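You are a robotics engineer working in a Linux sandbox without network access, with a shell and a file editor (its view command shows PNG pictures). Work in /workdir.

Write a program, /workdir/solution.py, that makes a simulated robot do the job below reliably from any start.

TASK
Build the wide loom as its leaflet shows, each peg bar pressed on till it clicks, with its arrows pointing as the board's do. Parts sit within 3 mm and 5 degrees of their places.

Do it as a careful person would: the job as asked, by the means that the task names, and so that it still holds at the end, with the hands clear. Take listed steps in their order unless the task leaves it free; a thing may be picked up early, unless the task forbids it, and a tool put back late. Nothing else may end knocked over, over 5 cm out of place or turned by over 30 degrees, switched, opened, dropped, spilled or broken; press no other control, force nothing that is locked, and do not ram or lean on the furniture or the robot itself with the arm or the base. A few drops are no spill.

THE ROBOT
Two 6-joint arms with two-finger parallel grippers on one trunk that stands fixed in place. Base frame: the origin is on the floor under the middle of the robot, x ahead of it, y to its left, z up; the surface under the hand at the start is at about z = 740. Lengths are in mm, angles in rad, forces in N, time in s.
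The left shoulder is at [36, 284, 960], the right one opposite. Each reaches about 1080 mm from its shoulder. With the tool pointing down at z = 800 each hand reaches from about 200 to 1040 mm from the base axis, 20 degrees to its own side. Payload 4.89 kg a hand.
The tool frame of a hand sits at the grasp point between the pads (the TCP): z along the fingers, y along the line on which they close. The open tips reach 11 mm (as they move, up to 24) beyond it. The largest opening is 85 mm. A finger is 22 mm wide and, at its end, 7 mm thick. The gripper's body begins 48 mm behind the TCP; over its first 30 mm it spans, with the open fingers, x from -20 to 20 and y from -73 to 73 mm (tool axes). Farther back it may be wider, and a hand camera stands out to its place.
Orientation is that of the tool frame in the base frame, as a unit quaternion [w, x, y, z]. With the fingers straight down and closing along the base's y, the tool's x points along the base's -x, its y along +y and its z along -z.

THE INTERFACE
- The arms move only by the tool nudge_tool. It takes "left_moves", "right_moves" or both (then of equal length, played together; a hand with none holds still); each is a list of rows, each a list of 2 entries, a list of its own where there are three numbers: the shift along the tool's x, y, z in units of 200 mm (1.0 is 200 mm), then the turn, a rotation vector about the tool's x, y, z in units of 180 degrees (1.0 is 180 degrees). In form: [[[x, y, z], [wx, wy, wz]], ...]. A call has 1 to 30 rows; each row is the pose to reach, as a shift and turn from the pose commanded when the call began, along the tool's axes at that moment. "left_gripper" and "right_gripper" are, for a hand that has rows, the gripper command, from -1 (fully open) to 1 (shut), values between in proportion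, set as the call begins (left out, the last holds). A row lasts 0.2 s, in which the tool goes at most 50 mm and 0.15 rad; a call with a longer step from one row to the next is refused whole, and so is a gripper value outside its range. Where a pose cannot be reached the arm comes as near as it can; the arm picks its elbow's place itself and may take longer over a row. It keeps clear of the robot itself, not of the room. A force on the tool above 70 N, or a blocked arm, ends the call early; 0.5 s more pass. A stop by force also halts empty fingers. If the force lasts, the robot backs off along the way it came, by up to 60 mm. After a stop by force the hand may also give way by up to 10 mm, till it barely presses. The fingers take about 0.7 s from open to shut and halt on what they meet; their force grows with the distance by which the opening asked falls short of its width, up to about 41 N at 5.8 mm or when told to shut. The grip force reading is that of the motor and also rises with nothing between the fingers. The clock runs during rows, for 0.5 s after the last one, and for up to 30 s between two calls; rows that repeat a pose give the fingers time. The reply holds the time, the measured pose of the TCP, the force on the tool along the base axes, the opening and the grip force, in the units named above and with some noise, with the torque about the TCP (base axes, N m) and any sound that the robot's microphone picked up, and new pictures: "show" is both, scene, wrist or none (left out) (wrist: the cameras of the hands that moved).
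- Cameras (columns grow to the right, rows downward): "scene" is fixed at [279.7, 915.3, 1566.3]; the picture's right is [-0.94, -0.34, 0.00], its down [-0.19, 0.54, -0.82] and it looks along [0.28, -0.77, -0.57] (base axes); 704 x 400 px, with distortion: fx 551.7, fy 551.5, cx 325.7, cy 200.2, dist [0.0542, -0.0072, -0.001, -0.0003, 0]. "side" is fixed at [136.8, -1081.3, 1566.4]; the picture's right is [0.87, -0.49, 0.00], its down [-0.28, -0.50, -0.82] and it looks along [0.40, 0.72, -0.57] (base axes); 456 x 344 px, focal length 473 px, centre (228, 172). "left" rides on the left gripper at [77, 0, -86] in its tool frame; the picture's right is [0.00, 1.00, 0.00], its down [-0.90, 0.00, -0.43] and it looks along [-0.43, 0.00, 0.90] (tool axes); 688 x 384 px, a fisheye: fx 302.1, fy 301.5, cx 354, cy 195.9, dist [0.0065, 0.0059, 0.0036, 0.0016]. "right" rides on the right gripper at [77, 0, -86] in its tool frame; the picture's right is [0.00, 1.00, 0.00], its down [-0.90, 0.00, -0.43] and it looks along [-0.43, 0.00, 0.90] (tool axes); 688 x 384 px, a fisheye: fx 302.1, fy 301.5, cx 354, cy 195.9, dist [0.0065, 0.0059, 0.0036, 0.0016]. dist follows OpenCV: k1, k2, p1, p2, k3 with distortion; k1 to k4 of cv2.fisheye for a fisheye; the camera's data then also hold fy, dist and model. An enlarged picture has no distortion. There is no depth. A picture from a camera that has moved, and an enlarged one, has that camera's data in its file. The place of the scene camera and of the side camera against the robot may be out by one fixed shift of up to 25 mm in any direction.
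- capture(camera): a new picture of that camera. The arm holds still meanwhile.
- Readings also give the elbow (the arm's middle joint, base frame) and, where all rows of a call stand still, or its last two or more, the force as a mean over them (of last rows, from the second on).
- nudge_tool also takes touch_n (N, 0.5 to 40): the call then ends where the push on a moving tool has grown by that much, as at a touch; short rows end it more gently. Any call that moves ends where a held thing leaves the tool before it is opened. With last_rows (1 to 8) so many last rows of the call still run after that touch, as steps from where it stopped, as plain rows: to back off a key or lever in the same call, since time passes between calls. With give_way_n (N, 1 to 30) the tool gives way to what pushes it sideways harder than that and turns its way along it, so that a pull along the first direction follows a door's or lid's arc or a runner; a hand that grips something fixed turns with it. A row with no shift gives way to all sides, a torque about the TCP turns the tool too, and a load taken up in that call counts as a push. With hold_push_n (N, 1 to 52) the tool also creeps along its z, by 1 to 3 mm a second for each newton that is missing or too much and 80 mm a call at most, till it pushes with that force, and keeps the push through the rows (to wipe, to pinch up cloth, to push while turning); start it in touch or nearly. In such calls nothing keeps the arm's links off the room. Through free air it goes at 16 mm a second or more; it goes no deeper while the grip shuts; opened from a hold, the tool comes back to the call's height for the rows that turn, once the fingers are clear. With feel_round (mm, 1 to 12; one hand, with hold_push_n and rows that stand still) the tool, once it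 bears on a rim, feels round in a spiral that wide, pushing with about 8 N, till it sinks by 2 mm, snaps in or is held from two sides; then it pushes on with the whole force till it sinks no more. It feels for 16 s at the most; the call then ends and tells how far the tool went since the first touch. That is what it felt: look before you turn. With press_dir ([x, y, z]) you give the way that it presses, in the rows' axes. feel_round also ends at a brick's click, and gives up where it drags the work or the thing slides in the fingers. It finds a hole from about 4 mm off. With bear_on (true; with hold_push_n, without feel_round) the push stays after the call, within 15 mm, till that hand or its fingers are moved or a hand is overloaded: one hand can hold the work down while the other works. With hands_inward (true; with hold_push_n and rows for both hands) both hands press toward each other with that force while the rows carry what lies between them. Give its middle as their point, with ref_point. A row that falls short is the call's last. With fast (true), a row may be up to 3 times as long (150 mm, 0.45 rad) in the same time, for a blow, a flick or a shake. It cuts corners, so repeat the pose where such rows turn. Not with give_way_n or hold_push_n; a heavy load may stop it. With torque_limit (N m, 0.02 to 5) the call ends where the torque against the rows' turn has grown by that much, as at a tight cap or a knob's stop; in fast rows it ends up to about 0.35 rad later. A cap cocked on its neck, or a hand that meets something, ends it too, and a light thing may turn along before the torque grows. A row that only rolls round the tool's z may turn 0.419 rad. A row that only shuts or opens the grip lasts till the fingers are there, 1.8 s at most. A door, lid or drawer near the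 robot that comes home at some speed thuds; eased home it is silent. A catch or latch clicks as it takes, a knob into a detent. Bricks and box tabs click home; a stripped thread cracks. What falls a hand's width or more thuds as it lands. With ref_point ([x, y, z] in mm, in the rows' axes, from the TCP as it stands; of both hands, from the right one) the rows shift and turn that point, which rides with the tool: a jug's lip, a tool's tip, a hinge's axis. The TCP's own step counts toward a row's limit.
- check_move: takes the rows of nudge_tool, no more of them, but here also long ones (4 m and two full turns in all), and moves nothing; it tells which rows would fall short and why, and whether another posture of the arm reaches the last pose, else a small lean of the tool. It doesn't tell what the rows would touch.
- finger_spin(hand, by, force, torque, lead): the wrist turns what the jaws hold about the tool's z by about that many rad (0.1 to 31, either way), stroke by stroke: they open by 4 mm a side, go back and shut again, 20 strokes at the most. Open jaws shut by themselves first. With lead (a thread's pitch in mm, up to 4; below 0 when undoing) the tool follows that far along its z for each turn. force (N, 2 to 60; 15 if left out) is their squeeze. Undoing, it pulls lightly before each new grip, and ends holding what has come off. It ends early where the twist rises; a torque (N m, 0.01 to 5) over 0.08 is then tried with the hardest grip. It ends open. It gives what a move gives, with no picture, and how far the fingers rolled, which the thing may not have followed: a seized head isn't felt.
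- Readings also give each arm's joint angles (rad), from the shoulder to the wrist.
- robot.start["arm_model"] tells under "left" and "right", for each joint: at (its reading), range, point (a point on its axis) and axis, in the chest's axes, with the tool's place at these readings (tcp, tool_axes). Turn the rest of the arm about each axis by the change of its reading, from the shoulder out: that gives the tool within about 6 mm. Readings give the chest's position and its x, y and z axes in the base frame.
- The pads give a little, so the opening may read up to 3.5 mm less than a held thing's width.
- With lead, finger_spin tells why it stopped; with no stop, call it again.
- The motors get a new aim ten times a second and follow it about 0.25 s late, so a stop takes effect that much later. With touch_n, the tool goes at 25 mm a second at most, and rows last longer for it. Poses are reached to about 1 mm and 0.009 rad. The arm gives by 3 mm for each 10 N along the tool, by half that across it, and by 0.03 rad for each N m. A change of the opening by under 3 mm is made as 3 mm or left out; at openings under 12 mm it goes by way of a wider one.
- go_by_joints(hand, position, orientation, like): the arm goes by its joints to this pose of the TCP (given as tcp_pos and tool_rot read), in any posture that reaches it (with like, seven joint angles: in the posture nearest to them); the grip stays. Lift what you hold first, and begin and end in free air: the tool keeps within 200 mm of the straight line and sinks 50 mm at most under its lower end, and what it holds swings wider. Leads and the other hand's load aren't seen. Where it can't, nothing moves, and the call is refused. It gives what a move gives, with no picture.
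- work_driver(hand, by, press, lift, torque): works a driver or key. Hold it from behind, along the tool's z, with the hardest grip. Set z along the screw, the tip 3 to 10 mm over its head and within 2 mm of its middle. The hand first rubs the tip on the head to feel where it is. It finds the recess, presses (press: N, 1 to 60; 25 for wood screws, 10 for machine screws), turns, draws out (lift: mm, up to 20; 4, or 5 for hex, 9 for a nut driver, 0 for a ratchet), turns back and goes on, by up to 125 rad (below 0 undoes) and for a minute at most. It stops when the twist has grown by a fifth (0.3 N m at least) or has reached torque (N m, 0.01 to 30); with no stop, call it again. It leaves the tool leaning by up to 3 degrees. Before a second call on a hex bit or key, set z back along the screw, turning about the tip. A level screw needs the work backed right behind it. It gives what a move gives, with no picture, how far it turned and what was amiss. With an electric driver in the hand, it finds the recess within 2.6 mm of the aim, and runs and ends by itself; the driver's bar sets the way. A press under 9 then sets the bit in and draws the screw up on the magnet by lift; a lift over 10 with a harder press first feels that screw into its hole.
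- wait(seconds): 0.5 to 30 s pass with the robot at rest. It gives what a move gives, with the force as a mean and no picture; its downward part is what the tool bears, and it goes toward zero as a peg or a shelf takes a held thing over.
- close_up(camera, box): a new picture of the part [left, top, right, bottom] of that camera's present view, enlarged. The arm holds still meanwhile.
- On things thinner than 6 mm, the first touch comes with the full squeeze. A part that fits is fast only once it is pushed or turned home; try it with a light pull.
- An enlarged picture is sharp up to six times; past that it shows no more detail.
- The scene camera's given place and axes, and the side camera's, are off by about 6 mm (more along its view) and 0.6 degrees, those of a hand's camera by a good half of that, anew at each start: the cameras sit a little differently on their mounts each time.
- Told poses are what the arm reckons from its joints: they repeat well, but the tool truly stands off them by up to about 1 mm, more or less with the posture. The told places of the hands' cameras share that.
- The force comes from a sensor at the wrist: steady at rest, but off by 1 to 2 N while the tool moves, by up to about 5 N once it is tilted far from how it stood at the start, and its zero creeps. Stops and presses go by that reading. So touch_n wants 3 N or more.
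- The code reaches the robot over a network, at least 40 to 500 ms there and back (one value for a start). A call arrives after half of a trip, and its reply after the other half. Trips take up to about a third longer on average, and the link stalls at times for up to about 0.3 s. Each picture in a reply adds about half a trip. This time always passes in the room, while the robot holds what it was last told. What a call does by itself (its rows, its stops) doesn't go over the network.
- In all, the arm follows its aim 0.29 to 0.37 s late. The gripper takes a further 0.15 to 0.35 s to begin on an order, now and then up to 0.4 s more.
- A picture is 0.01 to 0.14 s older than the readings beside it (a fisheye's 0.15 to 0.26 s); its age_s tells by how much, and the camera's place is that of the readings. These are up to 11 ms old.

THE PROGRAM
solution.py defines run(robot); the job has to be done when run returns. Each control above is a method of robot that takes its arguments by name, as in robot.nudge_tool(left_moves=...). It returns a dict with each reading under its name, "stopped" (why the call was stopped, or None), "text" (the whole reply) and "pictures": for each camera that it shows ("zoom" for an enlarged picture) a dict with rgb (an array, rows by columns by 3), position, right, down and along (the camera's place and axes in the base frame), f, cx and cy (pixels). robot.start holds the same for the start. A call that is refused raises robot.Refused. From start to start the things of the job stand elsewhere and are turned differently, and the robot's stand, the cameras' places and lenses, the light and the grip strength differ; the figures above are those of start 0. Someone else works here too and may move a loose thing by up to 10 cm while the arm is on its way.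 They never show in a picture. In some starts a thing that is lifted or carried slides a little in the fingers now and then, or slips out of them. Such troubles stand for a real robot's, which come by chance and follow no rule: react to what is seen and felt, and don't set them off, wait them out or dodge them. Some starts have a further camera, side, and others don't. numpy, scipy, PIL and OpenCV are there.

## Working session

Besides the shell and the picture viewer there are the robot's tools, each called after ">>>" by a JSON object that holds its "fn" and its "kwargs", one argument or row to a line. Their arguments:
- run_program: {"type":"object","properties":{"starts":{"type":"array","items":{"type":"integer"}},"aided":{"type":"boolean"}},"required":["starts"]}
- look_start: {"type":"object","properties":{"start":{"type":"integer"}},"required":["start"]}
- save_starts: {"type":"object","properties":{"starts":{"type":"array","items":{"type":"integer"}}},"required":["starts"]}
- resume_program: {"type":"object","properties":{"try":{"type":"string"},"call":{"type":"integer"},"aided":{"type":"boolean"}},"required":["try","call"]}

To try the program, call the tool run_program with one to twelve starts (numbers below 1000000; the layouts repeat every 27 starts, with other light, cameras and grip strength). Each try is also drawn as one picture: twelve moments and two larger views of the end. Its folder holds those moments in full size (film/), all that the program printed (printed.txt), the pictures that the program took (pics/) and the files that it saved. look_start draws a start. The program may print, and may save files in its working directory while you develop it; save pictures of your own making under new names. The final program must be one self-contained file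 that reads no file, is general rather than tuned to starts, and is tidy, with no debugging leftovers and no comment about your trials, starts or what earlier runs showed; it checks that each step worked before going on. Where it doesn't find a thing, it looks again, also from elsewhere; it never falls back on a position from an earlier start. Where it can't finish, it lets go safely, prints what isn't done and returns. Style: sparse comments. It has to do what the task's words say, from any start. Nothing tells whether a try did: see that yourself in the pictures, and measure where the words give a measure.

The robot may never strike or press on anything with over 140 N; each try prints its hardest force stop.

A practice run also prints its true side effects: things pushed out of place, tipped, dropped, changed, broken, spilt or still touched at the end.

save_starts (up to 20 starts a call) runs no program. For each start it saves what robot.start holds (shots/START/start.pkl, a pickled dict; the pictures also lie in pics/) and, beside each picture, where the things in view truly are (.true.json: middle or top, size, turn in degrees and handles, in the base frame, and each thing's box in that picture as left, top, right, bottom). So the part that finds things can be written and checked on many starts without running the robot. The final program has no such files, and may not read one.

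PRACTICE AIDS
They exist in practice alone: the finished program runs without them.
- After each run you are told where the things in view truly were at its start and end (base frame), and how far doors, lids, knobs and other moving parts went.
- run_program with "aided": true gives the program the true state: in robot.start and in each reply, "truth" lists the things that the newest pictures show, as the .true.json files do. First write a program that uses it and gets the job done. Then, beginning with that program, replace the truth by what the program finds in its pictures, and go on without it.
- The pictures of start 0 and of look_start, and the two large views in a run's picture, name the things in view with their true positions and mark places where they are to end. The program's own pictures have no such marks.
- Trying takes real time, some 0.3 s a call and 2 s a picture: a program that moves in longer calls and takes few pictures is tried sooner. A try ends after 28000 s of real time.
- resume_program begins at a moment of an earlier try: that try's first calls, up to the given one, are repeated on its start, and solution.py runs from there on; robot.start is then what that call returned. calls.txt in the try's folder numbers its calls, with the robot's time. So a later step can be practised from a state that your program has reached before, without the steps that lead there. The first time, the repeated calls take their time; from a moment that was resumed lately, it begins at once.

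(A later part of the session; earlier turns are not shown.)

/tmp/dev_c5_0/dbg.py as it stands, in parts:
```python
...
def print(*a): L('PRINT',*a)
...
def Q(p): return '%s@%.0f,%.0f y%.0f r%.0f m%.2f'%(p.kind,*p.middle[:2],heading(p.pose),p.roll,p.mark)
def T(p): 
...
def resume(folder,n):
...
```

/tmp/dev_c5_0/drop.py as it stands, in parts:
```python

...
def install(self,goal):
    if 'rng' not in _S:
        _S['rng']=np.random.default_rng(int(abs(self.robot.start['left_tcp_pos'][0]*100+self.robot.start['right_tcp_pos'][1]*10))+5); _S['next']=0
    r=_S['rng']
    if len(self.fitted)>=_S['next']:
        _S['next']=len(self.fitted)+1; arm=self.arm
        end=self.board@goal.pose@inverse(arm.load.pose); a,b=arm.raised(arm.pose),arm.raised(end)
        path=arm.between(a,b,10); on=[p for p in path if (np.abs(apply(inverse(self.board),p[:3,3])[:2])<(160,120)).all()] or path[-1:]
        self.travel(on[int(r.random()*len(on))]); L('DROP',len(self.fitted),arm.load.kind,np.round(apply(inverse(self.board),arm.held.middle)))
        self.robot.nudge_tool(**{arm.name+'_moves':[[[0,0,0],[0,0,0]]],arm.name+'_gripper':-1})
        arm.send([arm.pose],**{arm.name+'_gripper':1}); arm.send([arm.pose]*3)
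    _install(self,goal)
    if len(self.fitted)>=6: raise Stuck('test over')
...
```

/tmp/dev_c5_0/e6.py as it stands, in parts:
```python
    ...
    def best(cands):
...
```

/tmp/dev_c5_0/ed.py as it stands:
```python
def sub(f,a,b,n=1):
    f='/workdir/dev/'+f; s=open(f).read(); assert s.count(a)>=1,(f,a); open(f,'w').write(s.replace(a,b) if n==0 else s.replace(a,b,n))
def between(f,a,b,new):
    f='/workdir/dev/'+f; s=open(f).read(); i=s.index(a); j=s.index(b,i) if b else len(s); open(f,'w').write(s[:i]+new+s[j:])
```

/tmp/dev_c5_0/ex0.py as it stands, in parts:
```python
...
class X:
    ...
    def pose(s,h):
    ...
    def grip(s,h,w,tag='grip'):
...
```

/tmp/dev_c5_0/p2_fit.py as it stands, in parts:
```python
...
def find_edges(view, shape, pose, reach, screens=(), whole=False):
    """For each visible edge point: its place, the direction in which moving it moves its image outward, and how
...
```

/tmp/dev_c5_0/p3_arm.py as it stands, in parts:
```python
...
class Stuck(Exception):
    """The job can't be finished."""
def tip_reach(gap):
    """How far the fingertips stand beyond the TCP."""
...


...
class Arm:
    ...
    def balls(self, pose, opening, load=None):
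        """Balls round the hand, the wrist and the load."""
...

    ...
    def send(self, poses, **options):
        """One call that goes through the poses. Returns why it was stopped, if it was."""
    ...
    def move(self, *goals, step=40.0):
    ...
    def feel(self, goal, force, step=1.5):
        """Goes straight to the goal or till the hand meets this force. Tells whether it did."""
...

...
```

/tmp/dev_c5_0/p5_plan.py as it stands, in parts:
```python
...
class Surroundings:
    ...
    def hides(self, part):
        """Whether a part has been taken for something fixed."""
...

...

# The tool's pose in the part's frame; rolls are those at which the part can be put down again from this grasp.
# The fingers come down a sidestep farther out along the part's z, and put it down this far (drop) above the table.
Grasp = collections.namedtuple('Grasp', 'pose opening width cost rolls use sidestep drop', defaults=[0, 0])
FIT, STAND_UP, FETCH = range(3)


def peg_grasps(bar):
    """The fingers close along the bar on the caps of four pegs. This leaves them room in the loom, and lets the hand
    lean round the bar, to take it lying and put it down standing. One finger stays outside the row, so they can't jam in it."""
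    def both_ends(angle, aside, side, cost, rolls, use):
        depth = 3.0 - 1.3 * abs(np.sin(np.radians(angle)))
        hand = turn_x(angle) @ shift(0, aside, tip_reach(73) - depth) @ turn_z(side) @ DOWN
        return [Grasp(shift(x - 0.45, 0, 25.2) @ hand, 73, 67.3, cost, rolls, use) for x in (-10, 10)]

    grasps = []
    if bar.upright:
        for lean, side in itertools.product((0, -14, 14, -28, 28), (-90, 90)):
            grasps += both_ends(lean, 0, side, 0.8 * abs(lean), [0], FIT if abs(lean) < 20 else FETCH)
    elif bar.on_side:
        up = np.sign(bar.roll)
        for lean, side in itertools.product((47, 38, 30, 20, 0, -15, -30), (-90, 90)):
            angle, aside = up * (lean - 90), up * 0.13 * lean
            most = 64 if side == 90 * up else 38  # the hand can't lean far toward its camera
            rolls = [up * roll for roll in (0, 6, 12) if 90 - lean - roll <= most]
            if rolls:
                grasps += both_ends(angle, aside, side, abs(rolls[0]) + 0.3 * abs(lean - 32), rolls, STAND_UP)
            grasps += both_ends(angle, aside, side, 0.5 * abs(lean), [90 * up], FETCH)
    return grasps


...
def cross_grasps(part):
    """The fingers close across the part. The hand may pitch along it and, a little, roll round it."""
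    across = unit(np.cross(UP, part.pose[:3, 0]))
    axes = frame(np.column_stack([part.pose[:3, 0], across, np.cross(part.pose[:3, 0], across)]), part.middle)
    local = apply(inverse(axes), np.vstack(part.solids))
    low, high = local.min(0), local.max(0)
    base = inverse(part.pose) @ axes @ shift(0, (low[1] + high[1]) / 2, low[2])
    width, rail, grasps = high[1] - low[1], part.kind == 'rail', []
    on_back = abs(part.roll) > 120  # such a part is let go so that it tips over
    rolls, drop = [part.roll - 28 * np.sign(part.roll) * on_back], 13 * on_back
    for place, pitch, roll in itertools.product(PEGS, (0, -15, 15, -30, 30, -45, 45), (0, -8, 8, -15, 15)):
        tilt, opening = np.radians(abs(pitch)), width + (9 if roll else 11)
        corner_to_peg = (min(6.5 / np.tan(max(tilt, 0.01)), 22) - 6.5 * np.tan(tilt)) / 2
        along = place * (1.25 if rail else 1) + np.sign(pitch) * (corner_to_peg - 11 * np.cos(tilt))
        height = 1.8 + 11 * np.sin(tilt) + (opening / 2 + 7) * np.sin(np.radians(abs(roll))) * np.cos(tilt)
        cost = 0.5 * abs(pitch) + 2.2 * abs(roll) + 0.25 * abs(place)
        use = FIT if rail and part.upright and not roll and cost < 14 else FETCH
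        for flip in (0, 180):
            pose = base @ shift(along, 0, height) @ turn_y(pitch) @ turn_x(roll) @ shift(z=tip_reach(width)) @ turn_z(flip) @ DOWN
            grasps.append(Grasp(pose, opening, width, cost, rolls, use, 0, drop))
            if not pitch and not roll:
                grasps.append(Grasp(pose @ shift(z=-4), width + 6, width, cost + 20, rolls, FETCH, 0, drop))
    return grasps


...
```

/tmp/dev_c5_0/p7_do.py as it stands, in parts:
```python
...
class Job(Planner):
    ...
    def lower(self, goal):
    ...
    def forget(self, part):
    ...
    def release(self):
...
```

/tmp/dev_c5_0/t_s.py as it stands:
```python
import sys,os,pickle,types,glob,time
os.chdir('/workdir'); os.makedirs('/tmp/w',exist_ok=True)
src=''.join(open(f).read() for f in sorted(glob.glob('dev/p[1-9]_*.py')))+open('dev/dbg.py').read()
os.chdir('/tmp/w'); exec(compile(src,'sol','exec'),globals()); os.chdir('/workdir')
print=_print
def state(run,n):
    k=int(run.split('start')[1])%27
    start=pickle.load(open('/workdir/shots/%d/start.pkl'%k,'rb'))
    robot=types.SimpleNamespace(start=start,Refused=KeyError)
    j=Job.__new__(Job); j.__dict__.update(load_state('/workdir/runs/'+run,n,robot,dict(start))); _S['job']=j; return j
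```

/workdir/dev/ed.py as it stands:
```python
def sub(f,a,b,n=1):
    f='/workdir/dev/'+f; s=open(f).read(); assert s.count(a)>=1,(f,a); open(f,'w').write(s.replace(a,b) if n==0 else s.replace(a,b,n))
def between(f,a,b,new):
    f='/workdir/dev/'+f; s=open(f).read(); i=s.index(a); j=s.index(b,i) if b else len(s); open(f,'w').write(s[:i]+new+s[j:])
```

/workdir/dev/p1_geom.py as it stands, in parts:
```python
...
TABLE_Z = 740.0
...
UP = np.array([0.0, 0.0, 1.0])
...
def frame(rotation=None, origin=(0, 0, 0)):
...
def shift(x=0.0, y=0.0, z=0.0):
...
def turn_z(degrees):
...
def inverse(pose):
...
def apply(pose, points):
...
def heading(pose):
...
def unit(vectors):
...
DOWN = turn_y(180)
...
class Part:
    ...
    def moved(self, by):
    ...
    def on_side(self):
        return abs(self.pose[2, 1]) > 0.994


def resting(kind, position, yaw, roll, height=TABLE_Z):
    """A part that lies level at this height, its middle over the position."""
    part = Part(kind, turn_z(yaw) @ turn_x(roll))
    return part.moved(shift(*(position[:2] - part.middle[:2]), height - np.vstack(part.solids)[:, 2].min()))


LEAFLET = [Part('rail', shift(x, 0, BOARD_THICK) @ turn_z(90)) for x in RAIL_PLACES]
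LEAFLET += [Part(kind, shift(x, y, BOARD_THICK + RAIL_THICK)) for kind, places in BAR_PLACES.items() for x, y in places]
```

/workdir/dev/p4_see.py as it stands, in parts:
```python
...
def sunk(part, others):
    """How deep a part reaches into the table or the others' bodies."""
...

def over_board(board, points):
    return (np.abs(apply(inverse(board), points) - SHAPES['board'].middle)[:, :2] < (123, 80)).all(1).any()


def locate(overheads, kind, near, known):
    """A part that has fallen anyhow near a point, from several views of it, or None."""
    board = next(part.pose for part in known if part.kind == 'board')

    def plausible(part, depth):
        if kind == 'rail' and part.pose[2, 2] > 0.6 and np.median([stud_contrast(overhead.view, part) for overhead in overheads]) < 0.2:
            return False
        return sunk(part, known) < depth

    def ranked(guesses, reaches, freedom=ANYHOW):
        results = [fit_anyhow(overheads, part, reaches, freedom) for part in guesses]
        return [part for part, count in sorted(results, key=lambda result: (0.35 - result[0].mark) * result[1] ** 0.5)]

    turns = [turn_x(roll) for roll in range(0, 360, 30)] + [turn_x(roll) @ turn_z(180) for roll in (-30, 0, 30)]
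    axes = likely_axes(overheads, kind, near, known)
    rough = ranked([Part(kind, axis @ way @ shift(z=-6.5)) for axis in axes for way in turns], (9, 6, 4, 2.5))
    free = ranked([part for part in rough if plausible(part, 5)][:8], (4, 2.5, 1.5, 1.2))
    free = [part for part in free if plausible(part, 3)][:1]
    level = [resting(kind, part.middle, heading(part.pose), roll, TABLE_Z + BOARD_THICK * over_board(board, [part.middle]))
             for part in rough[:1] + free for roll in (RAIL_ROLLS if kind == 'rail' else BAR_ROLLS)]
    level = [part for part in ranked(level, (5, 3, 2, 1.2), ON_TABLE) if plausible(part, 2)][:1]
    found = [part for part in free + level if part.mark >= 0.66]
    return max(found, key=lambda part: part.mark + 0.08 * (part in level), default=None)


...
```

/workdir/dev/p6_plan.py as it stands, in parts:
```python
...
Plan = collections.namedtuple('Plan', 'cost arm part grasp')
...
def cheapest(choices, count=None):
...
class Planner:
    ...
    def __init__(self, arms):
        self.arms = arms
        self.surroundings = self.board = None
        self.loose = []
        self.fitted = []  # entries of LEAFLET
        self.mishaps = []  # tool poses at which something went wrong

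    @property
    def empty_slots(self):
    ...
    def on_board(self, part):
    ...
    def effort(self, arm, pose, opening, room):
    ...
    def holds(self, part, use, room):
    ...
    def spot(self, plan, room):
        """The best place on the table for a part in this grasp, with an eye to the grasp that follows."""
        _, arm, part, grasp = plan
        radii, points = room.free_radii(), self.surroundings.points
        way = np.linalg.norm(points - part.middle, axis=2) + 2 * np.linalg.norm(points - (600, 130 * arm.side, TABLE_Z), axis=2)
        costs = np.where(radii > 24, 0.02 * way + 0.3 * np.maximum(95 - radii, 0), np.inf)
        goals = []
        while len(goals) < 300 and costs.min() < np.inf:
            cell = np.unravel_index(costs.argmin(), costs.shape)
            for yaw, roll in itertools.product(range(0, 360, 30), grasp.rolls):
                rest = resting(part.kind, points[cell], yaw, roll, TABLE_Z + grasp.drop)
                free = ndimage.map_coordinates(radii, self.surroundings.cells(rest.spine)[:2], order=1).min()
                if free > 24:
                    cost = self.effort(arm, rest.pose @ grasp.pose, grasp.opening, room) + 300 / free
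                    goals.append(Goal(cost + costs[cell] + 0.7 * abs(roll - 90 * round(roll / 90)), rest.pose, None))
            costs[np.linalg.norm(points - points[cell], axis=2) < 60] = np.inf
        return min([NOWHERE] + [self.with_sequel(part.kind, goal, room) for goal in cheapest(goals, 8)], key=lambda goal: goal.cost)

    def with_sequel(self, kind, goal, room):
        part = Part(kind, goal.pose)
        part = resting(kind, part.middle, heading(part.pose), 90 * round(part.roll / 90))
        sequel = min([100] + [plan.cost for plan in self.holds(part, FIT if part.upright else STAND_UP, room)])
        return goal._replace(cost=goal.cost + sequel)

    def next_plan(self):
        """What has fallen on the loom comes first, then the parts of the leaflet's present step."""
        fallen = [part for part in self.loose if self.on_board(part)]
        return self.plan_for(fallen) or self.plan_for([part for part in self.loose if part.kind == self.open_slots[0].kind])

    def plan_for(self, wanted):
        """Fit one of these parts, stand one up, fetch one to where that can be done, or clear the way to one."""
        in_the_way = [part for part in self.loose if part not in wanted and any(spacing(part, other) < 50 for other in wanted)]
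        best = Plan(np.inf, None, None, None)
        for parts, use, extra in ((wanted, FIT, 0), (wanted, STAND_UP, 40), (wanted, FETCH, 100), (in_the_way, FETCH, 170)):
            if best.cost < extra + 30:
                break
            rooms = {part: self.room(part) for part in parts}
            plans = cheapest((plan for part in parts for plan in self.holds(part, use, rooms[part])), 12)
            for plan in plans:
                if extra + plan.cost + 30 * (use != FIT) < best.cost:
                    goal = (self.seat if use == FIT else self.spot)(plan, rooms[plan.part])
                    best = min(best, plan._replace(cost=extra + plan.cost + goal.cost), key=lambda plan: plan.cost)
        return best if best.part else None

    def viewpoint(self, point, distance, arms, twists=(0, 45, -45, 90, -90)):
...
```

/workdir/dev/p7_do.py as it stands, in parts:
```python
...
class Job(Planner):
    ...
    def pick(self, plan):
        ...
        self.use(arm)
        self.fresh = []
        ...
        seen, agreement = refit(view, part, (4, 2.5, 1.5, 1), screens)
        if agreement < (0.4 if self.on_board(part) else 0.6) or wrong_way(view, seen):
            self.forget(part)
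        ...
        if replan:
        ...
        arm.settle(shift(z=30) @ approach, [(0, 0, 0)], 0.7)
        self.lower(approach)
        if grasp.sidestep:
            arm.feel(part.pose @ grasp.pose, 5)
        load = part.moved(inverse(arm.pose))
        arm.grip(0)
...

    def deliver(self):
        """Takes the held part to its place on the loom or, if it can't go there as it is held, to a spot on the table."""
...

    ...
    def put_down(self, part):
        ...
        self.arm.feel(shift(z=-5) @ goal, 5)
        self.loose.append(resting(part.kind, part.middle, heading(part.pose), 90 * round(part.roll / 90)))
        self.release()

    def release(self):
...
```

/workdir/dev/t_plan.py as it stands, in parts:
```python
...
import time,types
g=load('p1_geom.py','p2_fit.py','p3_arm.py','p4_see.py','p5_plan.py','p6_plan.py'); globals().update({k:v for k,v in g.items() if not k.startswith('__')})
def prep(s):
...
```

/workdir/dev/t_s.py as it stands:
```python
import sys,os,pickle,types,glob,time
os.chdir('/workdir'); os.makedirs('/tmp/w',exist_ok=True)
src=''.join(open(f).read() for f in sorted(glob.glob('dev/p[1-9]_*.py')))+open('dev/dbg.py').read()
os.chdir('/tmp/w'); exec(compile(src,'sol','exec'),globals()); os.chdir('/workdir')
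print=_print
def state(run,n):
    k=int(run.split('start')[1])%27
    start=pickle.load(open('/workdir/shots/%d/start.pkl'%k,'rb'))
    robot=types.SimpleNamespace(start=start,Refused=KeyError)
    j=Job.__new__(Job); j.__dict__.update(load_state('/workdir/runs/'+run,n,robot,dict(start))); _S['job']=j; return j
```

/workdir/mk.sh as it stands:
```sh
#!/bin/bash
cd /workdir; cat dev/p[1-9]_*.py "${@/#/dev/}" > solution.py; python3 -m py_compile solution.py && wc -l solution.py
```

```bash
cd /workdir; cat > /tmp/e.py <<'E'
import sys; sys.path.insert(0,'/workdir/dev')
from ed import *
sub('p4_see.py','''def over_board(''','''def ends_agree(overheads, part):
    """The share of a part's crosswise edges that the views bear out; a mere shadow has none."""
    _, outward, offset = map(np.concatenate, zip(*[find_edges(each.view, part.shape, part.pose, 2, whole=True) for each in overheads]))
    crosswise = np.abs(outward @ part.pose[:3, 0]) > 0.7
    return np.sum(np.abs(offset[crosswise]) < 0.8) / max(crosswise.sum(), 1)


def over_board(''')
sub('p4_see.py',"if part.mark >= 0.66]","if part.mark >= 0.66 and ends_agree(overheads, part) > 0.45]")
sub('p1_geom.py','''        return abs(self.pose[2, 1]) > 0.994
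''','''        return abs(self.pose[2, 1]) > 0.994

    @property
    def across(self):
        return unit(np.cross(UP, self.pose[:3, 0]))

    @property
    def top(self):
        points = np.vstack(self.solids)
        return points[points[:, 2] > points[:, 2].max() - 1].mean(0)

    @property
    def settled(self):
        """How it will lie on the table once it has been put down."""
        return resting(self.kind, self.middle, heading(self.pose), np.clip(90 * round(self.roll / 90), -90, 90))
''')
between('p5_plan.py',"# The tool's pose in the part's frame;","def peg_grasps(","""# The tool's pose in the part's frame; rolls are those at which the part can be put down again from this grasp.
# The fingers come down a sidestep farther out along the part's z. A drag slides the part instead of lifting it.
Grasp = collections.namedtuple('Grasp', 'pose opening width cost rolls use sidestep slide', defaults=[0, None])
FIT, STAND_UP, FETCH, DRAG = range(4)


""")
sub('p5_plan.py',"""    across = unit(np.cross(UP, part.pose[:3, 0]))
    axes = frame(np.column_stack([part.pose[:3, 0], across, np.cross(part.pose[:3, 0], across)]), part.middle)
""","""    axes = frame(np.column_stack([part.pose[:3, 0], part.across, np.cross(part.pose[:3, 0], part.across)]), part.middle)
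""")
sub('p5_plan.py',"""    on_back = abs(part.roll) > 120  # such a part is let go so that it tips over
    rolls, drop = [part.roll - 28 * np.sign(part.roll) * on_back], 13 * on_back
""","")
sub('p5_plan.py',"cost, rolls, use, 0, drop))","cost, [part.roll], use))")
sub('p5_plan.py',"cost + 20, rolls, FETCH, 0, drop))","cost + 20, [part.roll], FETCH))")
sub('p6_plan.py',"yaw, roll, TABLE_Z + grasp.drop)","yaw, roll)")
sub('p6_plan.py',"""        part = Part(kind, goal.pose)
        part = resting(kind, part.middle, heading(part.pose), 90 * round(part.roll / 90))
""","""        part = Part(kind, goal.pose).settled
""")
sub('p6_plan.py',"""    def next_plan(self):""","""    def drags(self, part):
        \"\"\"Ways to slide a part, with the shut fingertips on its top, to where it can be grasped.\"\"\"
        room, yaw, plans = self.room(part), heading(part.pose), []
        touches = [shift(*part.top + UP * (tip_reach(0) + 3)) @ turn_z(yaw + twist) @ DOWN for twist in range(0, 360, 90)]
        for angle, distance in itertools.product(range(0, 360, 45), (20, 45, 70)):
            slide = apply(turn_z(yaw + angle), (distance, 0, 0))
            path = [shift(*slide * share) for share in np.linspace(0, 1, 8)]
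            slid = part.moved(path[-1])
            if self.surroundings.hides(slid) or max(sunk(part.moved(step), room.parts) for step in path) > sunk(part, room.parts) + 2.5:
                continue
            sequel = min(plan.cost for plan in self.holds(slid, FETCH, room)) + 0.3 * distance
            for arm, touch in itertools.product(self.arms, touches):
                cost = sequel + sum(self.effort(arm, step @ touch, 0, room) for step in path) / len(path)
                plans.append(Plan(cost, arm, part, Grasp(inverse(part.pose) @ touch, 0, 0, 0, [], DRAG, slide=slide)))
        return plans

    def next_plan(self):""")
sub('p6_plan.py',"fetch one to where that can be done, or clear the way to one.","fetch one to where that can be done, clear the way to one or drag it free.")
sub('p6_plan.py',"""        return best if best.part else None
""","""        if best.part:
            return best
        return next(iter(cheapest(plan for part in wanted for plan in self.drags(part))), None) if self.drags_left else None
""")
sub('p6_plan.py',"""        self.mishaps = []  # tool poses at which something went wrong
""","""        self.mishaps = []  # tool poses at which something went wrong
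        self.drags_left = 8
""")
sub('p7_do.py',"""        self.lower(approach)
""","""        self.lower(approach)
        if grasp.use == DRAG:
            return self.drag(part, grasp.slide)
""")
sub('p7_do.py',"""    def deliver(self):""","""    def drag(self, part, slide):
        arm = self.arm
        self.drags_left -= 1
        self.mishaps.append(self.aim)
        part.pose = shift(*slide) @ part.pose
        self.forget(part)
        if arm.feel(shift(z=-8) @ arm.pose, 4):
            arm.send(arm.between(arm.pose, shift(*slide) @ arm.pose, 3), hold_push_n=4)
        arm.move(shift(z=20) @ arm.pose, step=10)

    def deliver(self):""")
sub('p7_do.py',"""        self.loose.append(resting(part.kind, part.middle, heading(part.pose), 90 * round(part.roll / 90)))
        self.release()
""","""        self.loose.append(part.settled)
        if abs(part.roll) > 120:
            self.topple(part)
        self.release()

    def topple(self, part):
        \"\"\"Lets go of a part that lies on its back, and sweeps a finger over it so that it tips onto its side.\"\"\"
        arm = self.arm
        arm.grip(self.grasp.opening)
        arm.move(shift(z=part.top[2] - 4 - arm.balls(arm.pose, arm.gap)[:, 2].min()) @ arm.pose, step=7)
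        arm.feel(shift(*part.across * np.sign(part.roll) * (arm.gap / 2 + 8)) @ arm.pose, 6)
""")
sub('p7_do.py',"(0.4 if self.on_board(part) else 0.6)","(0.4 if self.on_board(part) else 0.5)")
E
python3 /tmp/e.py; ./mk.sh dbg.py; grep -E 'DROP|PICK|PUT|LOCATE|FORGET|!!|Fitted|gap' runs/024_start1/log.txt | tail -12 | cut -c1-140; ls runs/024_start1/s*.pkl | tail -22 | tr '\n' ' '; ls runs/024_start25/s01*.pkl | tr '\n' ' '; sed -n 345,352p runs/024_start1/calls.txt | cut -c1-200
```

```text
1759 solution.py
 729.4 #330 PICK left yellow@570,-118 y120 r90 m1.34 use 1 cost 83 [589 -119 761 lean 30]
 754.8 #340    gap 67.2/67.3
 754.8 #340 PUT yellow@640,190 y-30 r0 m0.00 [638 207 768 lean 60]
 759.7 #341 !! put_down Trouble the part left the fingers
 778.9 #349 LOCATE yellow yellow@600,38 y70 r90 m0.82 z28 pitch -1 5.6s
 789.6 #351 FORGET yellow@600,38 y70 r90 m4.00
 806.9 #357 LOCATE yellow yellow@600,37 y70 r91 m0.82 z28 pitch -1 4.9s
 817.8 #359 FORGET yellow@600,37 y70 r91 m4.00
 835.6 #365 LOCATE yellow yellow@600,38 y70 r91 m0.83 z28 pitch -1 4.7s
 846.7 #367 FORGET yellow@600,38 y70 r91 m4.00
 864.5 #373 LOCATE yellow yellow@600,37 y70 r91 m0.82 z29 pitch -0 6.1s
 864.5 #373 !! step Stuck no further yellow part can be found and got hold of
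runs/024_start1/s0255.pkl runs/024_start1/s0262.pkl runs/024_start1/s0265.pkl runs/024_start1/s0272.pkl runs/024_start1/s0279.pkl runs/024_start1/s0295.pkl runs/024_start1/s0299.pkl runs/024_start1/s0306.pkl runs/024_start1/s0311.pkl runs/024_start1/s0313.pkl runs/024_start1/s0320.pkl runs/024_start1/s0323.pkl runs/024_start1/s0330.pkl runs/024_start1/s0340.pkl runs/024_start1/s0341.pkl runs/024_start1/s0349.pkl runs/024_start1/s0351.pkl runs/024_start1/s0357.pkl runs/024_start1/s0359.pkl runs/024_start1/s0365.pkl runs/024_start1/s0367.pkl runs/024_start1/s0373.pkl runs/024_start25/s0100.pkl runs/024_start25/s0107.pkl runs/024_start25/s0116.pkl runs/024_start25/s0126.pkl runs/024_start25/s0129.pkl runs/024_start25/s0138.pkl runs/024_start25/s0141.pkl runs/024_start25/s0148.pkl runs/024_start25/s0152.pkl runs/024_start25/s0155.pkl runs/024_start25/s0157.pkl runs/024_start25/s0159.pkl runs/024_start25/s0162.pkl runs/024_start25/s0164.pkl runs/024_start25/s0178.pkl runs/024_start25/s0186.pkl runs/024_start25/s0191.pkl runs/024_start25/s0194.pkl 345 767.9 s close_up
346 773.4 s nudge_tool
347 773.6 s close_up
348 778.9 s nudge_tool
349 779.1 s close_up
350 789.6 s nudge_tool
351 789.8 s close_up
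352 795.8 s nudge_tool
```

```bash
cd /workdir; cat > /tmp/a.py <<'E'
exec(open('/workdir/dev/t_s.py').read())
j=state('024_start1',349); j.drags_left=8
t=time.time(); p=j.next_plan(); print(time.time()-t, p and (p.cost,p.arm.name,Q(p.part),p.grasp.use,p.grasp.slide,T(p.part.pose@p.grasp.pose)))
print([Q(x) for x in j.loom])
E
python3 /tmp/a.py; cat > dev/res.py <<'E'

resume('/workdir/runs/024_start1',349)
Job.drags_left=8
_i2=Job.install
def install(self,goal):
    _i2(self,goal)
    if len(self.fitted)>=6: raise Stuck('test over')
Job.install=install
E
./mk.sh dbg.py res.py
```

```text
1.771493673324585 (np.float64(35.86530592651615), 'left', 'yellow@600,38 y70 r90 m4.00', 3, array([15.19384698, 42.3573726 ,  0.        ]), '[592 40 803 lean 0]')
['board@544,36 y158 r0 m0.00', 'rail@612,6 y-112 r-0 m0.00', 'rail@519,43 y-112 r-0 m0.00', 'rail@566,24 y-112 r-0 m0.00', 'rail@473,61 y-112 r-0 m0.00', 'yellow@501,50 y158 r0 m0.00']
1767 solution.py
```

>>> {"fn": "resume_program", "kwargs": {
  "try": "024_start1",
  "call": 349,
  "aided": true
}}

```text
start 1: the program ran to its end; ended at 973 s after 81 calls; force stops 0; side effects: none; picture: runs/026_start1/film.png
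truly, at the start (base frame, mm): loom board middle [543.0, 37.0, 755.0], turned 158.0 degrees; stud rail middle [868.0, -51.0, 748.0], turned 7.0 degrees; stud rail middle [860.0, 127.0, 748.0], turned 1.0 degrees; stud rail middle [735.0, 86.0, 748.0], turned 11.0 degrees; stud rail middle [906.0, 119.0, 748.0], turned -1.0 degrees; pink peg bar middle [497.0, -177.0, 748.0], turned -38.0 degrees; pink peg bar middle [758.0, 346.0, 748.0], turned -153.0 degrees; teal peg bar middle [745.0, -153.0, 748.0], turned 7.0 degrees; teal peg bar middle [552.0, 321.0, 748.0], turned 21.0 degrees; yellow peg bar middle [662.0, -280.0, 748.0], turned 106.0 degrees; yellow peg bar middle [918.0, 251.0, 748.0], turned 5.0 degrees; teal peg bar middle [759.0, -241.0, 748.0], turned 139.0 degrees; teal peg bar middle [755.0, 234.0, 753.0], turned -60.0 degrees; pink peg bar middle [492.0, 233.0, 748.0], turned -164.0 degrees; pink peg bar middle [793.0, 39.0, 748.0], turned -90.0 degrees; beeswax middle [797.0, 645.0, 749.0], turned -82.0 degrees
truly, at the end (base frame, mm): loom board middle [543.0, 37.0, 755.0], turned 158.0 degrees; stud rail middle [612.0, 7.0, 768.0], turned 158.0 degrees; stud rail middle [473.0, 62.0, 768.0], turned 158.0 degrees; stud rail middle [519.0, 43.0, 768.0], turned 158.0 degrees; stud rail middle [566.0, 25.0, 768.0], turned 158.0 degrees; pink peg bar middle [497.0, -177.0, 748.0], turned -38.0 degrees; pink peg bar middle [758.0, 346.0, 748.0], turned -153.0 degrees; teal peg bar middle [745.0, -153.0, 748.0], turned 7.0 degrees; teal peg bar middle [552.0, 321.0, 748.0], turned 21.0 degrees; yellow peg bar middle [593.0, 14.0, 785.0], turned 159.0 degrees; yellow peg bar middle [500.0, 51.0, 785.0], turned 158.0 degrees; teal peg bar middle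 [759.0, -241.0, 748.0], turned 139.0 degrees; teal peg bar middle [755.0, 234.0, 753.0], turned -60.0 degrees; pink peg bar middle [492.0, 233.0, 748.0], turned -164.0 degrees; pink peg bar middle [793.0, 39.0, 748.0], turned -90.0 degrees; large gear middle [666.0, -405.0, 767.0], turned -90.0 degrees
fitted 6 ['test over', 'teal parts not fitted: 4', 'pink parts not fitted: 4']
```

```bash
cd /workdir; grep -vE 'settle' runs/026_start1/log.txt | cut -c1-140 | head -50; sed -i "s/024_start1',349/024_start25',178/; s/>=6/>=4/" dev/res.py; ./mk.sh dbg.py res.py
```

```text
 779.1 #349 PICK left yellow@600,38 y70 r90 m4.00 use 3 cost 36 [592 40 803 lean 0]
 792.1 #354    fit yellow (0.2 0.0 -0.1 | 0.0 -0.0 -0.0) 0.90 229
 792.1 #354    fit yellow (4.0 0.1 0.3 | -0.0 0.0 -0.0) 0.32 236
 792.1 #354    fit yellow (0.2 0.0 -0.1 | 0.0 -0.0 0.0) 0.93 235
 792.1 #354    fit yellow (-4.0 -0.1 0.3 | 0.0 0.0 0.0) 0.35 235
 796.6 #356 FORGET yellow@615,80 y70 r90 m0.00
 798.2 #357    feel 4 -> True [0.4 0.7 5.2]
 803.6 #359    gap 0.0/0.0
 807.1 #362 look [615.  80.] left [610 68 900 lean 0] loose 8 miss {'yellow': 1}
 812.5 #364 look [615.  80.] left [604 86 900 lean 0] loose 8 miss {'yellow': 1}
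 818.4 #366 look [615.  80.] left [624 90 900 lean 0] loose 8 miss {'yellow': 1}
 818.4 #366 LOCATE yellow yellow@611,66 y70 r90 m0.81 z28 pitch -0 8.0s
 818.4 #366 PICK left yellow@611,66 y70 r90 m4.00 use 2 cost 143 [627 109 788 lean 15]
 840.0 #371    fit yellow (0.6 -0.0 -0.5 | 0.0 -0.2 -0.0) 0.86 348
 840.0 #371    fit yellow (-0.5 -0.5 -2.3 | -0.0 -0.2 0.0) 0.41 341
 840.0 #371    fit yellow (0.0 -0.0 -0.5 | -0.0 0.2 0.0) 0.92 349
 840.0 #371    gap 37.2/25.8
 840.0 #371 PICK left yellow@611,66 y-110 r-90 m4.00 use 2 cost 139 [626 109 788 lean 15]
 850.0 #375    fit yellow (1.0 -0.0 0.6 | 0.0 0.0 -0.0) 0.92 325
 857.3 #379    gap 25.9/25.8
 857.3 #379 PUT yellow@640,190 y0 r-90 m0.00 [594 190 767 lean 15]
 870.0 #382    feel 5 -> True [0.2 0.5 5.3]
 877.4 #387 look [640. 190.] left [636 191 870 lean 0] loose 9 miss {}
 877.4 #387 PICK left yellow@639,190 y180 r90 m1.66 use 1 cost 59 [650 205 761 lean 30]
 885.7 #390    fit yellow (-0.1 -0.0 -0.5 | -0.0 0.3 -0.0) 0.59 417
 885.7 #390    fit yellow (0.2 0.2 0.9 | 0.0 0.2 -0.1) 0.38 463
 885.7 #390    fit yellow (0.2 -0.0 -0.5 | 0.0 0.0 0.0) 0.95 416
 885.7 #390    gap 72.7/67.3
 885.7 #390 PICK left yellow@639,189 y-1 r-90 m1.66 use 1 cost 59 [649 205 761 lean 30]
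 891.0 #393    fit yellow (0.1 -0.0 -0.1 | 0.0 0.0 0.0) 0.96 415
 898.9 #397    gap 67.2/67.3
 898.9 #397 PUT yellow@640,190 y150 r0 m0.00 [638 206 768 lean 60]
 914.2 #401    feel 5 -> True [-0.3 -0.2  4.7]
 923.6 #406 look [640. 190.] left [636 191 870 lean 0] loose 9 miss {}
 923.6 #406 PICK left yellow@640,189 y150 r0 m1.89 use 0 cost 6 [649 184 778 lean 0]
 930.9 #409    fit yellow (0.1 0.3 -0.0 | 0.0 0.0 0.0) 0.97 405
 939.0 #413    gap 67.2/67.3
 939.0 #413 INSTALL yellow [-55.   0.]
 941.7 #415    fit yellow (-0.7 -0.3 -0.2 | -2.2 -0.1 0.1) 0.98 278
 941.7 #415    fit board (0.3 -0.2 0.0 | -0.0 0.0 0.1) 0.90 969
 945.9 #418    fit yellow (-0.2 0.5 0.0 | 0.1 -0.1 -0.1) 0.99 277
 945.9 #418    fit board (-0.2 0.2 0.0 | -0.0 -0.0 0.0) 0.88 1012
 952.5 #421    feel 7 -> True [ 0.  -0.6  6.5]
 956.0 #423    press
 962.4 #426    feel 7 -> True [-0.5 -0.1  9.1]
 964.2 #427    feel 14 -> True [-0.2 -0.3 13.3]
 964.2 #428    heard snap
 966.9 #428    feel 22 -> True [-0.3 -0.3 15.8]
 968.6 #429 PRINT Fitted part 6 of 14 (yellow)
 968.6 #429 !! step Stuck test over
1767 solution.py
```

>>> {"fn": "resume_program", "kwargs": {
  "try": "024_start25",
  "call": 178,
  "aided": true
}}

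```text
start 25: the program ran to its end; ended at 2356 s after 794 calls; force stops 0; side effects: none; picture: runs/027_start25/film.png
truly, at the start (base frame, mm): loom board middle [679.0, 50.0, 755.0], turned -90.0 degrees; stud rail middle [794.0, -38.0, 748.0], turned 3.0 degrees; stud rail middle [798.0, 207.0, 748.0], turned 9.0 degrees; stud rail middle [857.0, 1.0, 748.0], turned -10.0 degrees; stud rail middle [862.0, 184.0, 748.0], turned 2.0 degrees; pink peg bar middle [392.0, -125.0, 748.0], turned -28.0 degrees; pink peg bar middle [674.0, 313.0, 748.0], turned -94.0 degrees; teal peg bar middle [453.0, 34.0, 748.0], turned -135.0 degrees; teal peg bar middle [485.0, 172.0, 748.0], turned 138.0 degrees; yellow peg bar middle [692.0, -166.0, 748.0], turned -10.0 degrees; yellow peg bar middle [513.0, 322.0, 748.0], turned 131.0 degrees; teal peg bar middle [796.0, -275.0, 748.0], turned 77.0 degrees; teal peg bar middle [776.0, 342.0, 748.0], turned -173.0 degrees; pink peg bar middle [534.0, 42.0, 748.0], turned -90.0 degrees; pink peg bar middle [547.0, -281.0, 748.0], turned -173.0 degrees; small gear middle [716.0, -355.0, 768.0], turned -90.0 degrees
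truly, at the end (base frame, mm): loom board middle [678.0, 50.0, 755.0], turned -90.0 degrees; stud rail middle [681.0, 25.0, 768.0], turned -90.0 degrees; stud rail middle [681.0, 125.0, 768.0], turned 90.0 degrees; stud rail middle [681.0, -25.0, 768.0], turned -90.0 degrees; stud rail middle [681.0, 75.0, 768.0], turned 90.0 degrees; pink peg bar middle [392.0, -125.0, 748.0], turned -28.0 degrees; pink peg bar middle [674.0, 313.0, 748.0], turned -94.0 degrees; teal peg bar middle [453.0, 34.0, 748.0], turned -135.0 degrees; teal peg bar middle [485.0, 172.0, 748.0], turned 138.0 degrees; yellow peg bar middle [692.0, -166.0, 748.0], turned -10.0 degrees; yellow peg bar middle [513.0, 322.0, 748.0], turned 131.0 degrees; teal peg bar middle [796.0, -275.0, 748.0], turned 77.0 degrees; teal peg bar middle [776.0, 342.0, 748.0], turned -173.0 degrees; pink peg bar middle [534.0, 42.0, 748.0], turned -90.0 degrees; pink peg bar middle [547.0, -281.0, 748.0], turned -173.0 degrees; large gear middle [616.0, -405.0, 767.0], turned -90.0 degrees
fitted 4 ['test over', 'yellow parts not fitted: 2', 'teal parts not fitted: 4', 'pink parts not fitted: 4']
```

```bash
cd /workdir; grep -vE 'settle|look' runs/027_start25/log.txt | cut -c1-130 | head -70; grep -c PICK runs/027_start25/log.txt;  grep -vE 'settle|look' runs/027_start25/log.txt | cut -c1-130 | tail -32
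```

```text
 381.3 #178 PICK right rail@710,-13 y35 r-142 m4.00 use 2 cost 162 [711 -15 786 lean 0]
 393.4 #182    fit rail (0.5 -0.0 0.0 | 0.0 -0.0 -0.0) 0.99 259
 400.1 #186    gap 19.5/19.8
 400.1 #186 PUT rail@545,-160 y120 r-142 m0.00 [546 -159 766 lean 0]
 411.9 #189    feel 5 -> True [0.2 0.3 5.2]
 418.8 #192    feel 6 -> False [ 0.5 -0.1  0.2]
 425.9 #196 PICK right rail@857,1 y-101 r0 m1.99 use 0 cost 35 [848 -49 766 lean 0]
 433.1 #200    fit rail (-0.6 0.1 0.0 | -0.0 0.0 0.0) 0.97 315
 439.8 #204    gap 16.0/16.2
 439.8 #204 INSTALL rail [75.  0.]
 443.5 #206    fit rail (-1.2 1.6 -1.0 | -0.1 -0.5 0.3) 1.00 122
 443.5 #206    fit board (1.2 -0.1 0.1 | -0.0 0.0 -0.3) 0.99 500
 447.9 #209    fit rail (-0.2 -0.0 -0.4 | 0.0 -0.0 -0.2) 1.00 127
 447.9 #209    fit board (-0.3 0.3 0.0 | -0.0 0.0 0.0) 0.99 344
 452.6 #210    feel 7 -> True [ 0.1 -0.4  4.1]
 455.5 #213    fit rail (-0.6 -0.7 -0.0 | -0.0 -0.0 -0.3) 0.98 266
 455.5 #213 PRINT Fitted part 3 of 14 (rail)
 460.2 #216 FORGET rail@545,-160 y120 r-90 m0.00
 475.2 #222 LOCATE rail rail@556,-156 y120 r-142 m0.89 z8 pitch -0 2.7s
 475.2 #222 PICK right rail@556,-156 y120 r-142 m4.00 use 2 cost 141 [557 -155 766 lean 0]
 493.5 #227    fit rail (0.6 -0.1 0.1 | 0.0 -0.0 -0.0) 0.95 259
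 500.2 #231    gap 20.0/19.8
 500.2 #231 PUT rail@545,-160 y120 r-142 m0.00 [546 -159 766 lean 0]
 509.8 #234    feel 5 -> True [ 0. -0.  5.]
 516.7 #237    feel 6 -> False [-0.1  0.  -0.6]
 524.9 #241 FORGET rail@545,-160 y120 r-90 m0.00
 540.0 #247 LOCATE rail rail@556,-154 y119 r-142 m0.91 z8 pitch 0 2.3s
 540.0 #247 PICK right rail@556,-154 y119 r-142 m4.00 use 2 cost 141 [558 -154 766 lean 0]
 553.7 #251    fit rail (-0.2 -0.3 0.3 | 0.0 0.0 0.0) 0.94 259
 560.5 #255    gap 19.5/19.8
 560.5 #255 PUT rail@545,-160 y120 r-142 m0.00 [546 -159 765 lean 0]
 570.1 #258    feel 5 -> True [0.3 0.  5.1]
 577.0 #261    feel 6 -> False [-0.5 -0.4 -0.4]
 584.4 #265 FORGET rail@545,-160 y120 r-90 m0.00
 599.0 #271 LOCATE rail rail@555,-154 y120 r-142 m0.89 z8 pitch 0 2.7s
 599.0 #271 PICK right rail@555,-154 y120 r-142 m4.00 use 2 cost 141 [556 -154 766 lean 0]
 617.4 #276    fit rail (0.5 -0.2 0.2 | 0.0 -0.0 0.0) 0.93 259
 624.1 #280    gap 20.0/19.8
 624.1 #280 PUT rail@545,-160 y120 r-142 m0.00 [546 -159 766 lean 0]
 633.7 #283    feel 5 -> True [0.2 0.2 4.8]
 640.7 #286    feel 6 -> False [-0.3  0.4  0.3]
 648.8 #290 FORGET rail@545,-160 y120 r-90 m0.00
 663.9 #296 LOCATE rail rail@556,-154 y120 r-142 m0.90 z8 pitch -0 1.8s
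 663.9 #296 PICK right rail@556,-154 y120 r-142 m4.00 use 2 cost 141 [557 -154 766 lean 0]
 681.6 #301    fit rail (0.8 -0.1 0.1 | 0.0 0.0 0.0) 0.96 259
 688.3 #305    gap 20.0/19.8
 688.3 #305 PUT rail@545,-160 y120 r-142 m0.00 [547 -159 766 lean 0]
 698.0 #308    feel 5 -> True [ 0.1 -0.1  4.7]
 705.1 #311    feel 6 -> False [-0.5 -0.1  0.6]
 713.3 #315 FORGET rail@545,-160 y120 r-90 m0.00
 728.0 #321 LOCATE rail rail@555,-155 y119 r-142 m0.89 z8 pitch 0 2.5s
 728.0 #321 PICK right rail@555,-155 y119 r-142 m4.00 use 2 cost 141 [557 -155 766 lean 0]
 746.0 #326    fit rail (0.7 0.1 -0.1 | 0.0 -0.0 -0.0) 0.95 259
 752.9 #330    gap 20.0/19.8
 752.9 #330 PUT rail@545,-160 y120 r-142 m0.00 [546 -159 766 lean 0]
 762.5 #333    feel 5 -> True [ 0.  -0.3  5.2]
 769.4 #336    feel 6 -> False [0.1 0.9 1. ]
 777.0 #340 FORGET rail@545,-160 y120 r-90 m0.00
 792.2 #346 LOCATE rail rail@556,-155 y119 r-142 m0.88 z8 pitch -0 2.7s
 792.2 #346 PICK right rail@556,-155 y119 r-142 m4.00 use 2 cost 141 [557 -155 766 lean 0]
 805.6 #350    fit rail (0.0 -0.1 0.0 | 0.0 -0.0 -0.0) 0.91 259
 811.1 #353    gap 19.5/19.8
 811.1 #353 PUT rail@545,-160 y120 r-142 m0.00 [546 -159 766 lean 0]
 820.6 #356    feel 5 -> True [ 0.5 -0.1  5.3]
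 827.6 #359    feel 6 -> False [ 0.3 -0.5  0.1]
 835.6 #363 FORGET rail@545,-160 y120 r-90 m0.00
 850.2 #369 LOCATE rail rail@555,-154 y119 r-142 m0.90 z8 pitch 0 2.1s
 850.2 #369 PICK right rail@555,-154 y119 r-142 m4.00 use 2 cost 141 [557 -153 766 lean 0]
 862.4 #373    fit rail (-0.3 -0.2 0.2 | 0.0 -0.0 -0.0) 0.90 259
 869.1 #377    gap 19.5/19.8
33
2179.4 #896    feel 5 -> True [0.4 0.1 5.2]
2186.6 #899    feel 6 -> False [-0.4 -0.3  0.1]
2194.0 #903 FORGET rail@545,-160 y120 r-90 m0.00
2208.9 #909 LOCATE rail rail@556,-154 y120 r-142 m0.91 z8 pitch 0 1.8s
2208.9 #909 PICK right rail@556,-154 y120 r-142 m4.00 use 2 cost 141 [557 -153 766 lean 0]
2226.9 #914    fit rail (0.8 0.2 -0.2 | 0.0 -0.0 -0.0) 0.95 259
2233.6 #918    gap 20.0/19.8
2233.6 #918 PUT rail@545,-160 y120 r-142 m0.00 [546 -159 766 lean 0]
2243.2 #921    feel 5 -> True [-0.1  0.   4.9]
2250.2 #924    feel 6 -> False [-0.   0.4  1.5]
2258.4 #928 FORGET rail@545,-160 y120 r-90 m0.00
2274.3 #934 LOCATE rail rail@558,-153 y120 r-90 m0.92 z8 pitch 0 3.6s
2274.3 #934 PICK right rail@558,-153 y120 r-90 m4.00 use 1 cost 81 [546 -160 762 lean 0]
2287.9 #938    fit rail (-0.0 -0.0 -0.3 | 0.0 0.0 0.0) 0.99 222
2293.7 #941    feel 5 -> False [ 0.3  0.3 -0.3]
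2297.1 #943    gap 54.1/53.5
2297.1 #943 PUT rail@545,-160 y30 r-34 m0.00 [547 -164 770 lean 56]
2310.6 #947    feel 5 -> True [-0.3  0.1  6.7]
2319.7 #952 PICK right rail@548,-164 y-150 r0 m1.84 use 0 cost 22 [548 -164 766 lean 0]
2326.7 #956    fit rail (-0.1 0.2 0.0 | -0.0 0.0 0.1) 0.91 315
2336.3 #962    gap 16.0/16.2
2336.3 #962 INSTALL rail [25.  0.]
2339.2 #964    fit rail (-0.0 1.0 -0.1 | -0.1 0.5 0.1) 0.98 219
2339.2 #964    fit board (0.5 -0.7 0.1 | -0.0 0.0 -0.1) 0.96 1028
2343.7 #967    fit rail (-0.1 -0.2 -0.3 | 0.0 0.1 0.1) 1.00 221
2343.7 #967    fit board (-0.3 0.0 0.1 | -0.0 -0.0 0.0) 0.97 867
2348.5 #968    feel 7 -> True [-0.5 -0.   4.1]
2351.4 #971    fit rail (-0.1 0.1 -0.0 | 0.0 -0.0 -0.1) 0.98 315
2351.4 #971 PRINT Fitted part 4 of 14 (rail)
2351.4 #971 !! step Stuck test over
2356.4 #972 PRINT Not done: test over; yellow parts not fitted: 2; teal parts not fitted: 4; pink parts not fitted: 4
2356.4 #972 END fitted 4
```

```bash
cd /workdir; cat > /tmp/e.py <<'E'
import sys; sys.path.insert(0,'/workdir/dev')
from ed import *
between('p7_do.py',"    def topple(self, part):","    def release(","""    def topple(self, part):
        \"\"\"Lets go of a part that lies on its back, and rolls it onto its side with a rising stroke of one pad.\"\"\"
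        arm, way = self.arm, part.across * np.sign(part.roll)
        arm.grip(self.grasp.opening)
        touch = shift(*way * ((arm.gap - arm.load_gap) / 2 + 1)) @ arm.pose
        arm.move(touch, shift(*14 * way + 16 * UP) @ touch, step=3)

""")
E
python3 /tmp/e.py; cat >> dev/res.py <<'E'
_t2=Job.topple
def topple(self,part):
    _S['top']=_S.get('top',0)+1
    if _S['top']>4: raise Stuck('test over')
    _t2(self,part)
Job.topple=topple
E
./mk.sh dbg.py res.py
```

```text
1773 solution.py
```

>>> {"fn": "resume_program", "kwargs": {
  "try": "024_start25",
  "call": 178,
  "aided": true
}}

```text
start 25: the program ran to its end; ended at 561 s after 85 calls; force stops 0; side effects: none; picture: runs/028_start25/film.png
truly, at the start (base frame, mm): loom board middle [679.0, 50.0, 755.0], turned -90.0 degrees; stud rail middle [794.0, -38.0, 748.0], turned 3.0 degrees; stud rail middle [798.0, 207.0, 748.0], turned 9.0 degrees; stud rail middle [857.0, 1.0, 748.0], turned -10.0 degrees; stud rail middle [862.0, 184.0, 748.0], turned 2.0 degrees; pink peg bar middle [392.0, -125.0, 748.0], turned -28.0 degrees; pink peg bar middle [674.0, 313.0, 748.0], turned -94.0 degrees; teal peg bar middle [453.0, 34.0, 748.0], turned -135.0 degrees; teal peg bar middle [485.0, 172.0, 748.0], turned 138.0 degrees; yellow peg bar middle [692.0, -166.0, 748.0], turned -10.0 degrees; yellow peg bar middle [513.0, 322.0, 748.0], turned 131.0 degrees; teal peg bar middle [796.0, -275.0, 748.0], turned 77.0 degrees; teal peg bar middle [776.0, 342.0, 748.0], turned -173.0 degrees; pink peg bar middle [534.0, 42.0, 748.0], turned -90.0 degrees; pink peg bar middle [547.0, -281.0, 748.0], turned -173.0 degrees; small gear middle [716.0, -355.0, 768.0], turned -90.0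 degrees
truly, at the end (base frame, mm): loom board middle [679.0, 50.0, 755.0], turned -90.0 degrees; stud rail middle [681.0, 25.0, 768.0], turned -90.0 degrees; stud rail middle [681.0, 125.0, 768.0], turned 90.0 degrees; stud rail middle [681.0, -25.0, 768.0], turned -90.0 degrees; stud rail middle [681.0, 75.0, 768.0], turned 90.0 degrees; pink peg bar middle [392.0, -125.0, 748.0], turned -28.0 degrees; pink peg bar middle [674.0, 313.0, 748.0], turned -94.0 degrees; teal peg bar middle [453.0, 34.0, 748.0], turned -135.0 degrees; teal peg bar middle [485.0, 172.0, 748.0], turned 138.0 degrees; yellow peg bar middle [692.0, -166.0, 748.0], turned -10.0 degrees; yellow peg bar middle [513.0, 322.0, 748.0], turned 131.0 degrees; teal peg bar middle [796.0, -275.0, 748.0], turned 77.0 degrees; teal peg bar middle [776.0, 342.0, 748.0], turned -173.0 degrees; pink peg bar middle [534.0, 42.0, 748.0], turned -90.0 degrees; pink peg bar middle [547.0, -281.0, 748.0], turned -173.0 degrees; large gear middle [616.0, -405.0, 767.0], turned -90.0 degrees
fitted 4 ['test over', 'yellow parts not fitted: 2', 'teal parts not fitted: 4', 'pink parts not fitted: 4']
```

```bash
cd /workdir; grep -vE 'settle|look| fit ' runs/028_start25/log.txt | cut -c1-130 | head -40
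```

```text
 381.3 #178 PICK right rail@710,-13 y35 r-142 m4.00 use 2 cost 162 [711 -15 786 lean 0]
 401.5 #187    gap 19.5/19.8
 401.5 #187 PUT rail@545,-160 y120 r-142 m0.00 [546 -159 766 lean 0]
 413.4 #190    feel 5 -> True [-0.3  0.5  4.9]
 424.9 #196 PICK right rail@857,1 y-101 r0 m2.00 use 0 cost 35 [848 -49 766 lean 0]
 438.9 #204    gap 16.0/16.2
 438.9 #204 INSTALL rail [75.  0.]
 456.1 #213    feel 7 -> True [ 0.2 -0.4  3.8]
 459.0 #216 PRINT Fitted part 3 of 14 (rail)
 463.8 #219 FORGET rail@545,-160 y120 r-90 m0.00
 479.1 #225 LOCATE rail rail@555,-155 y120 r-90 m0.88 z8 pitch 0 3.4s
 479.1 #225 PICK right rail@555,-155 y120 r-90 m4.00 use 1 cost 81 [543 -161 762 lean 0]
 497.8 #232    feel 5 -> False [-0.1  0.5  0.7]
 501.0 #234    gap 54.1/53.5
 501.0 #234 PUT rail@545,-160 y30 r-34 m0.00 [548 -164 771 lean 56]
 514.6 #238    feel 5 -> True [-0.  -0.4  6.4]
 524.1 #243 PICK right rail@548,-164 y-151 r0 m1.84 use 0 cost 22 [548 -164 766 lean 0]
 540.7 #253    gap 16.0/16.2
 540.7 #253 INSTALL rail [25.  0.]
 552.7 #259    feel 7 -> True [0.6 0.1 4.9]
 555.6 #262 PRINT Fitted part 4 of 14 (rail)
 555.6 #262 !! step Stuck test over
 560.6 #263 PRINT Not done: test over; yellow parts not fitted: 2; teal parts not fitted: 4; pink parts not fitted: 4
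 560.6 #263 END fitted 4
```

```bash
cd /workdir; sed -i "s/_S\['next'\]=0/_S['next']=6/; /test over/d" dev/drop.py; cat dev/drop.py | tail -12; ./mk.sh dbg.py drop.py; rm -rf runs/0{0,1}*/v*.pkl runs/027*/*.pkl
```

```text
    if 'rng' not in _S:
        _S['rng']=np.random.default_rng(int(abs(self.robot.start['left_tcp_pos'][0]*100+self.robot.start['right_tcp_pos'][1]*10))+5); _S['next']=6
    r=_S['rng']
    if len(self.fitted)>=_S['next']:
        _S['next']=len(self.fitted)+1; arm=self.arm
        end=self.board@goal.pose@inverse(arm.load.pose); a,b=arm.raised(arm.pose),arm.raised(end)
        path=arm.between(a,b,10); on=[p for p in path if (np.abs(apply(inverse(self.board),p[:3,3])[:2])<(160,120)).all()] or path[-1:]
        self.travel(on[int(r.random()*len(on))]); L('DROP',len(self.fitted),arm.load.kind,np.round(apply(inverse(self.board),arm.held.middle)))
        self.robot.nudge_tool(**{arm.name+'_moves':[[[0,0,0],[0,0,0]]],arm.name+'_gripper':-1})
        arm.send([arm.pose],**{arm.name+'_gripper':1}); arm.send([arm.pose]*3)
    _install(self,goal)
Job.install=install
1775 solution.py
```

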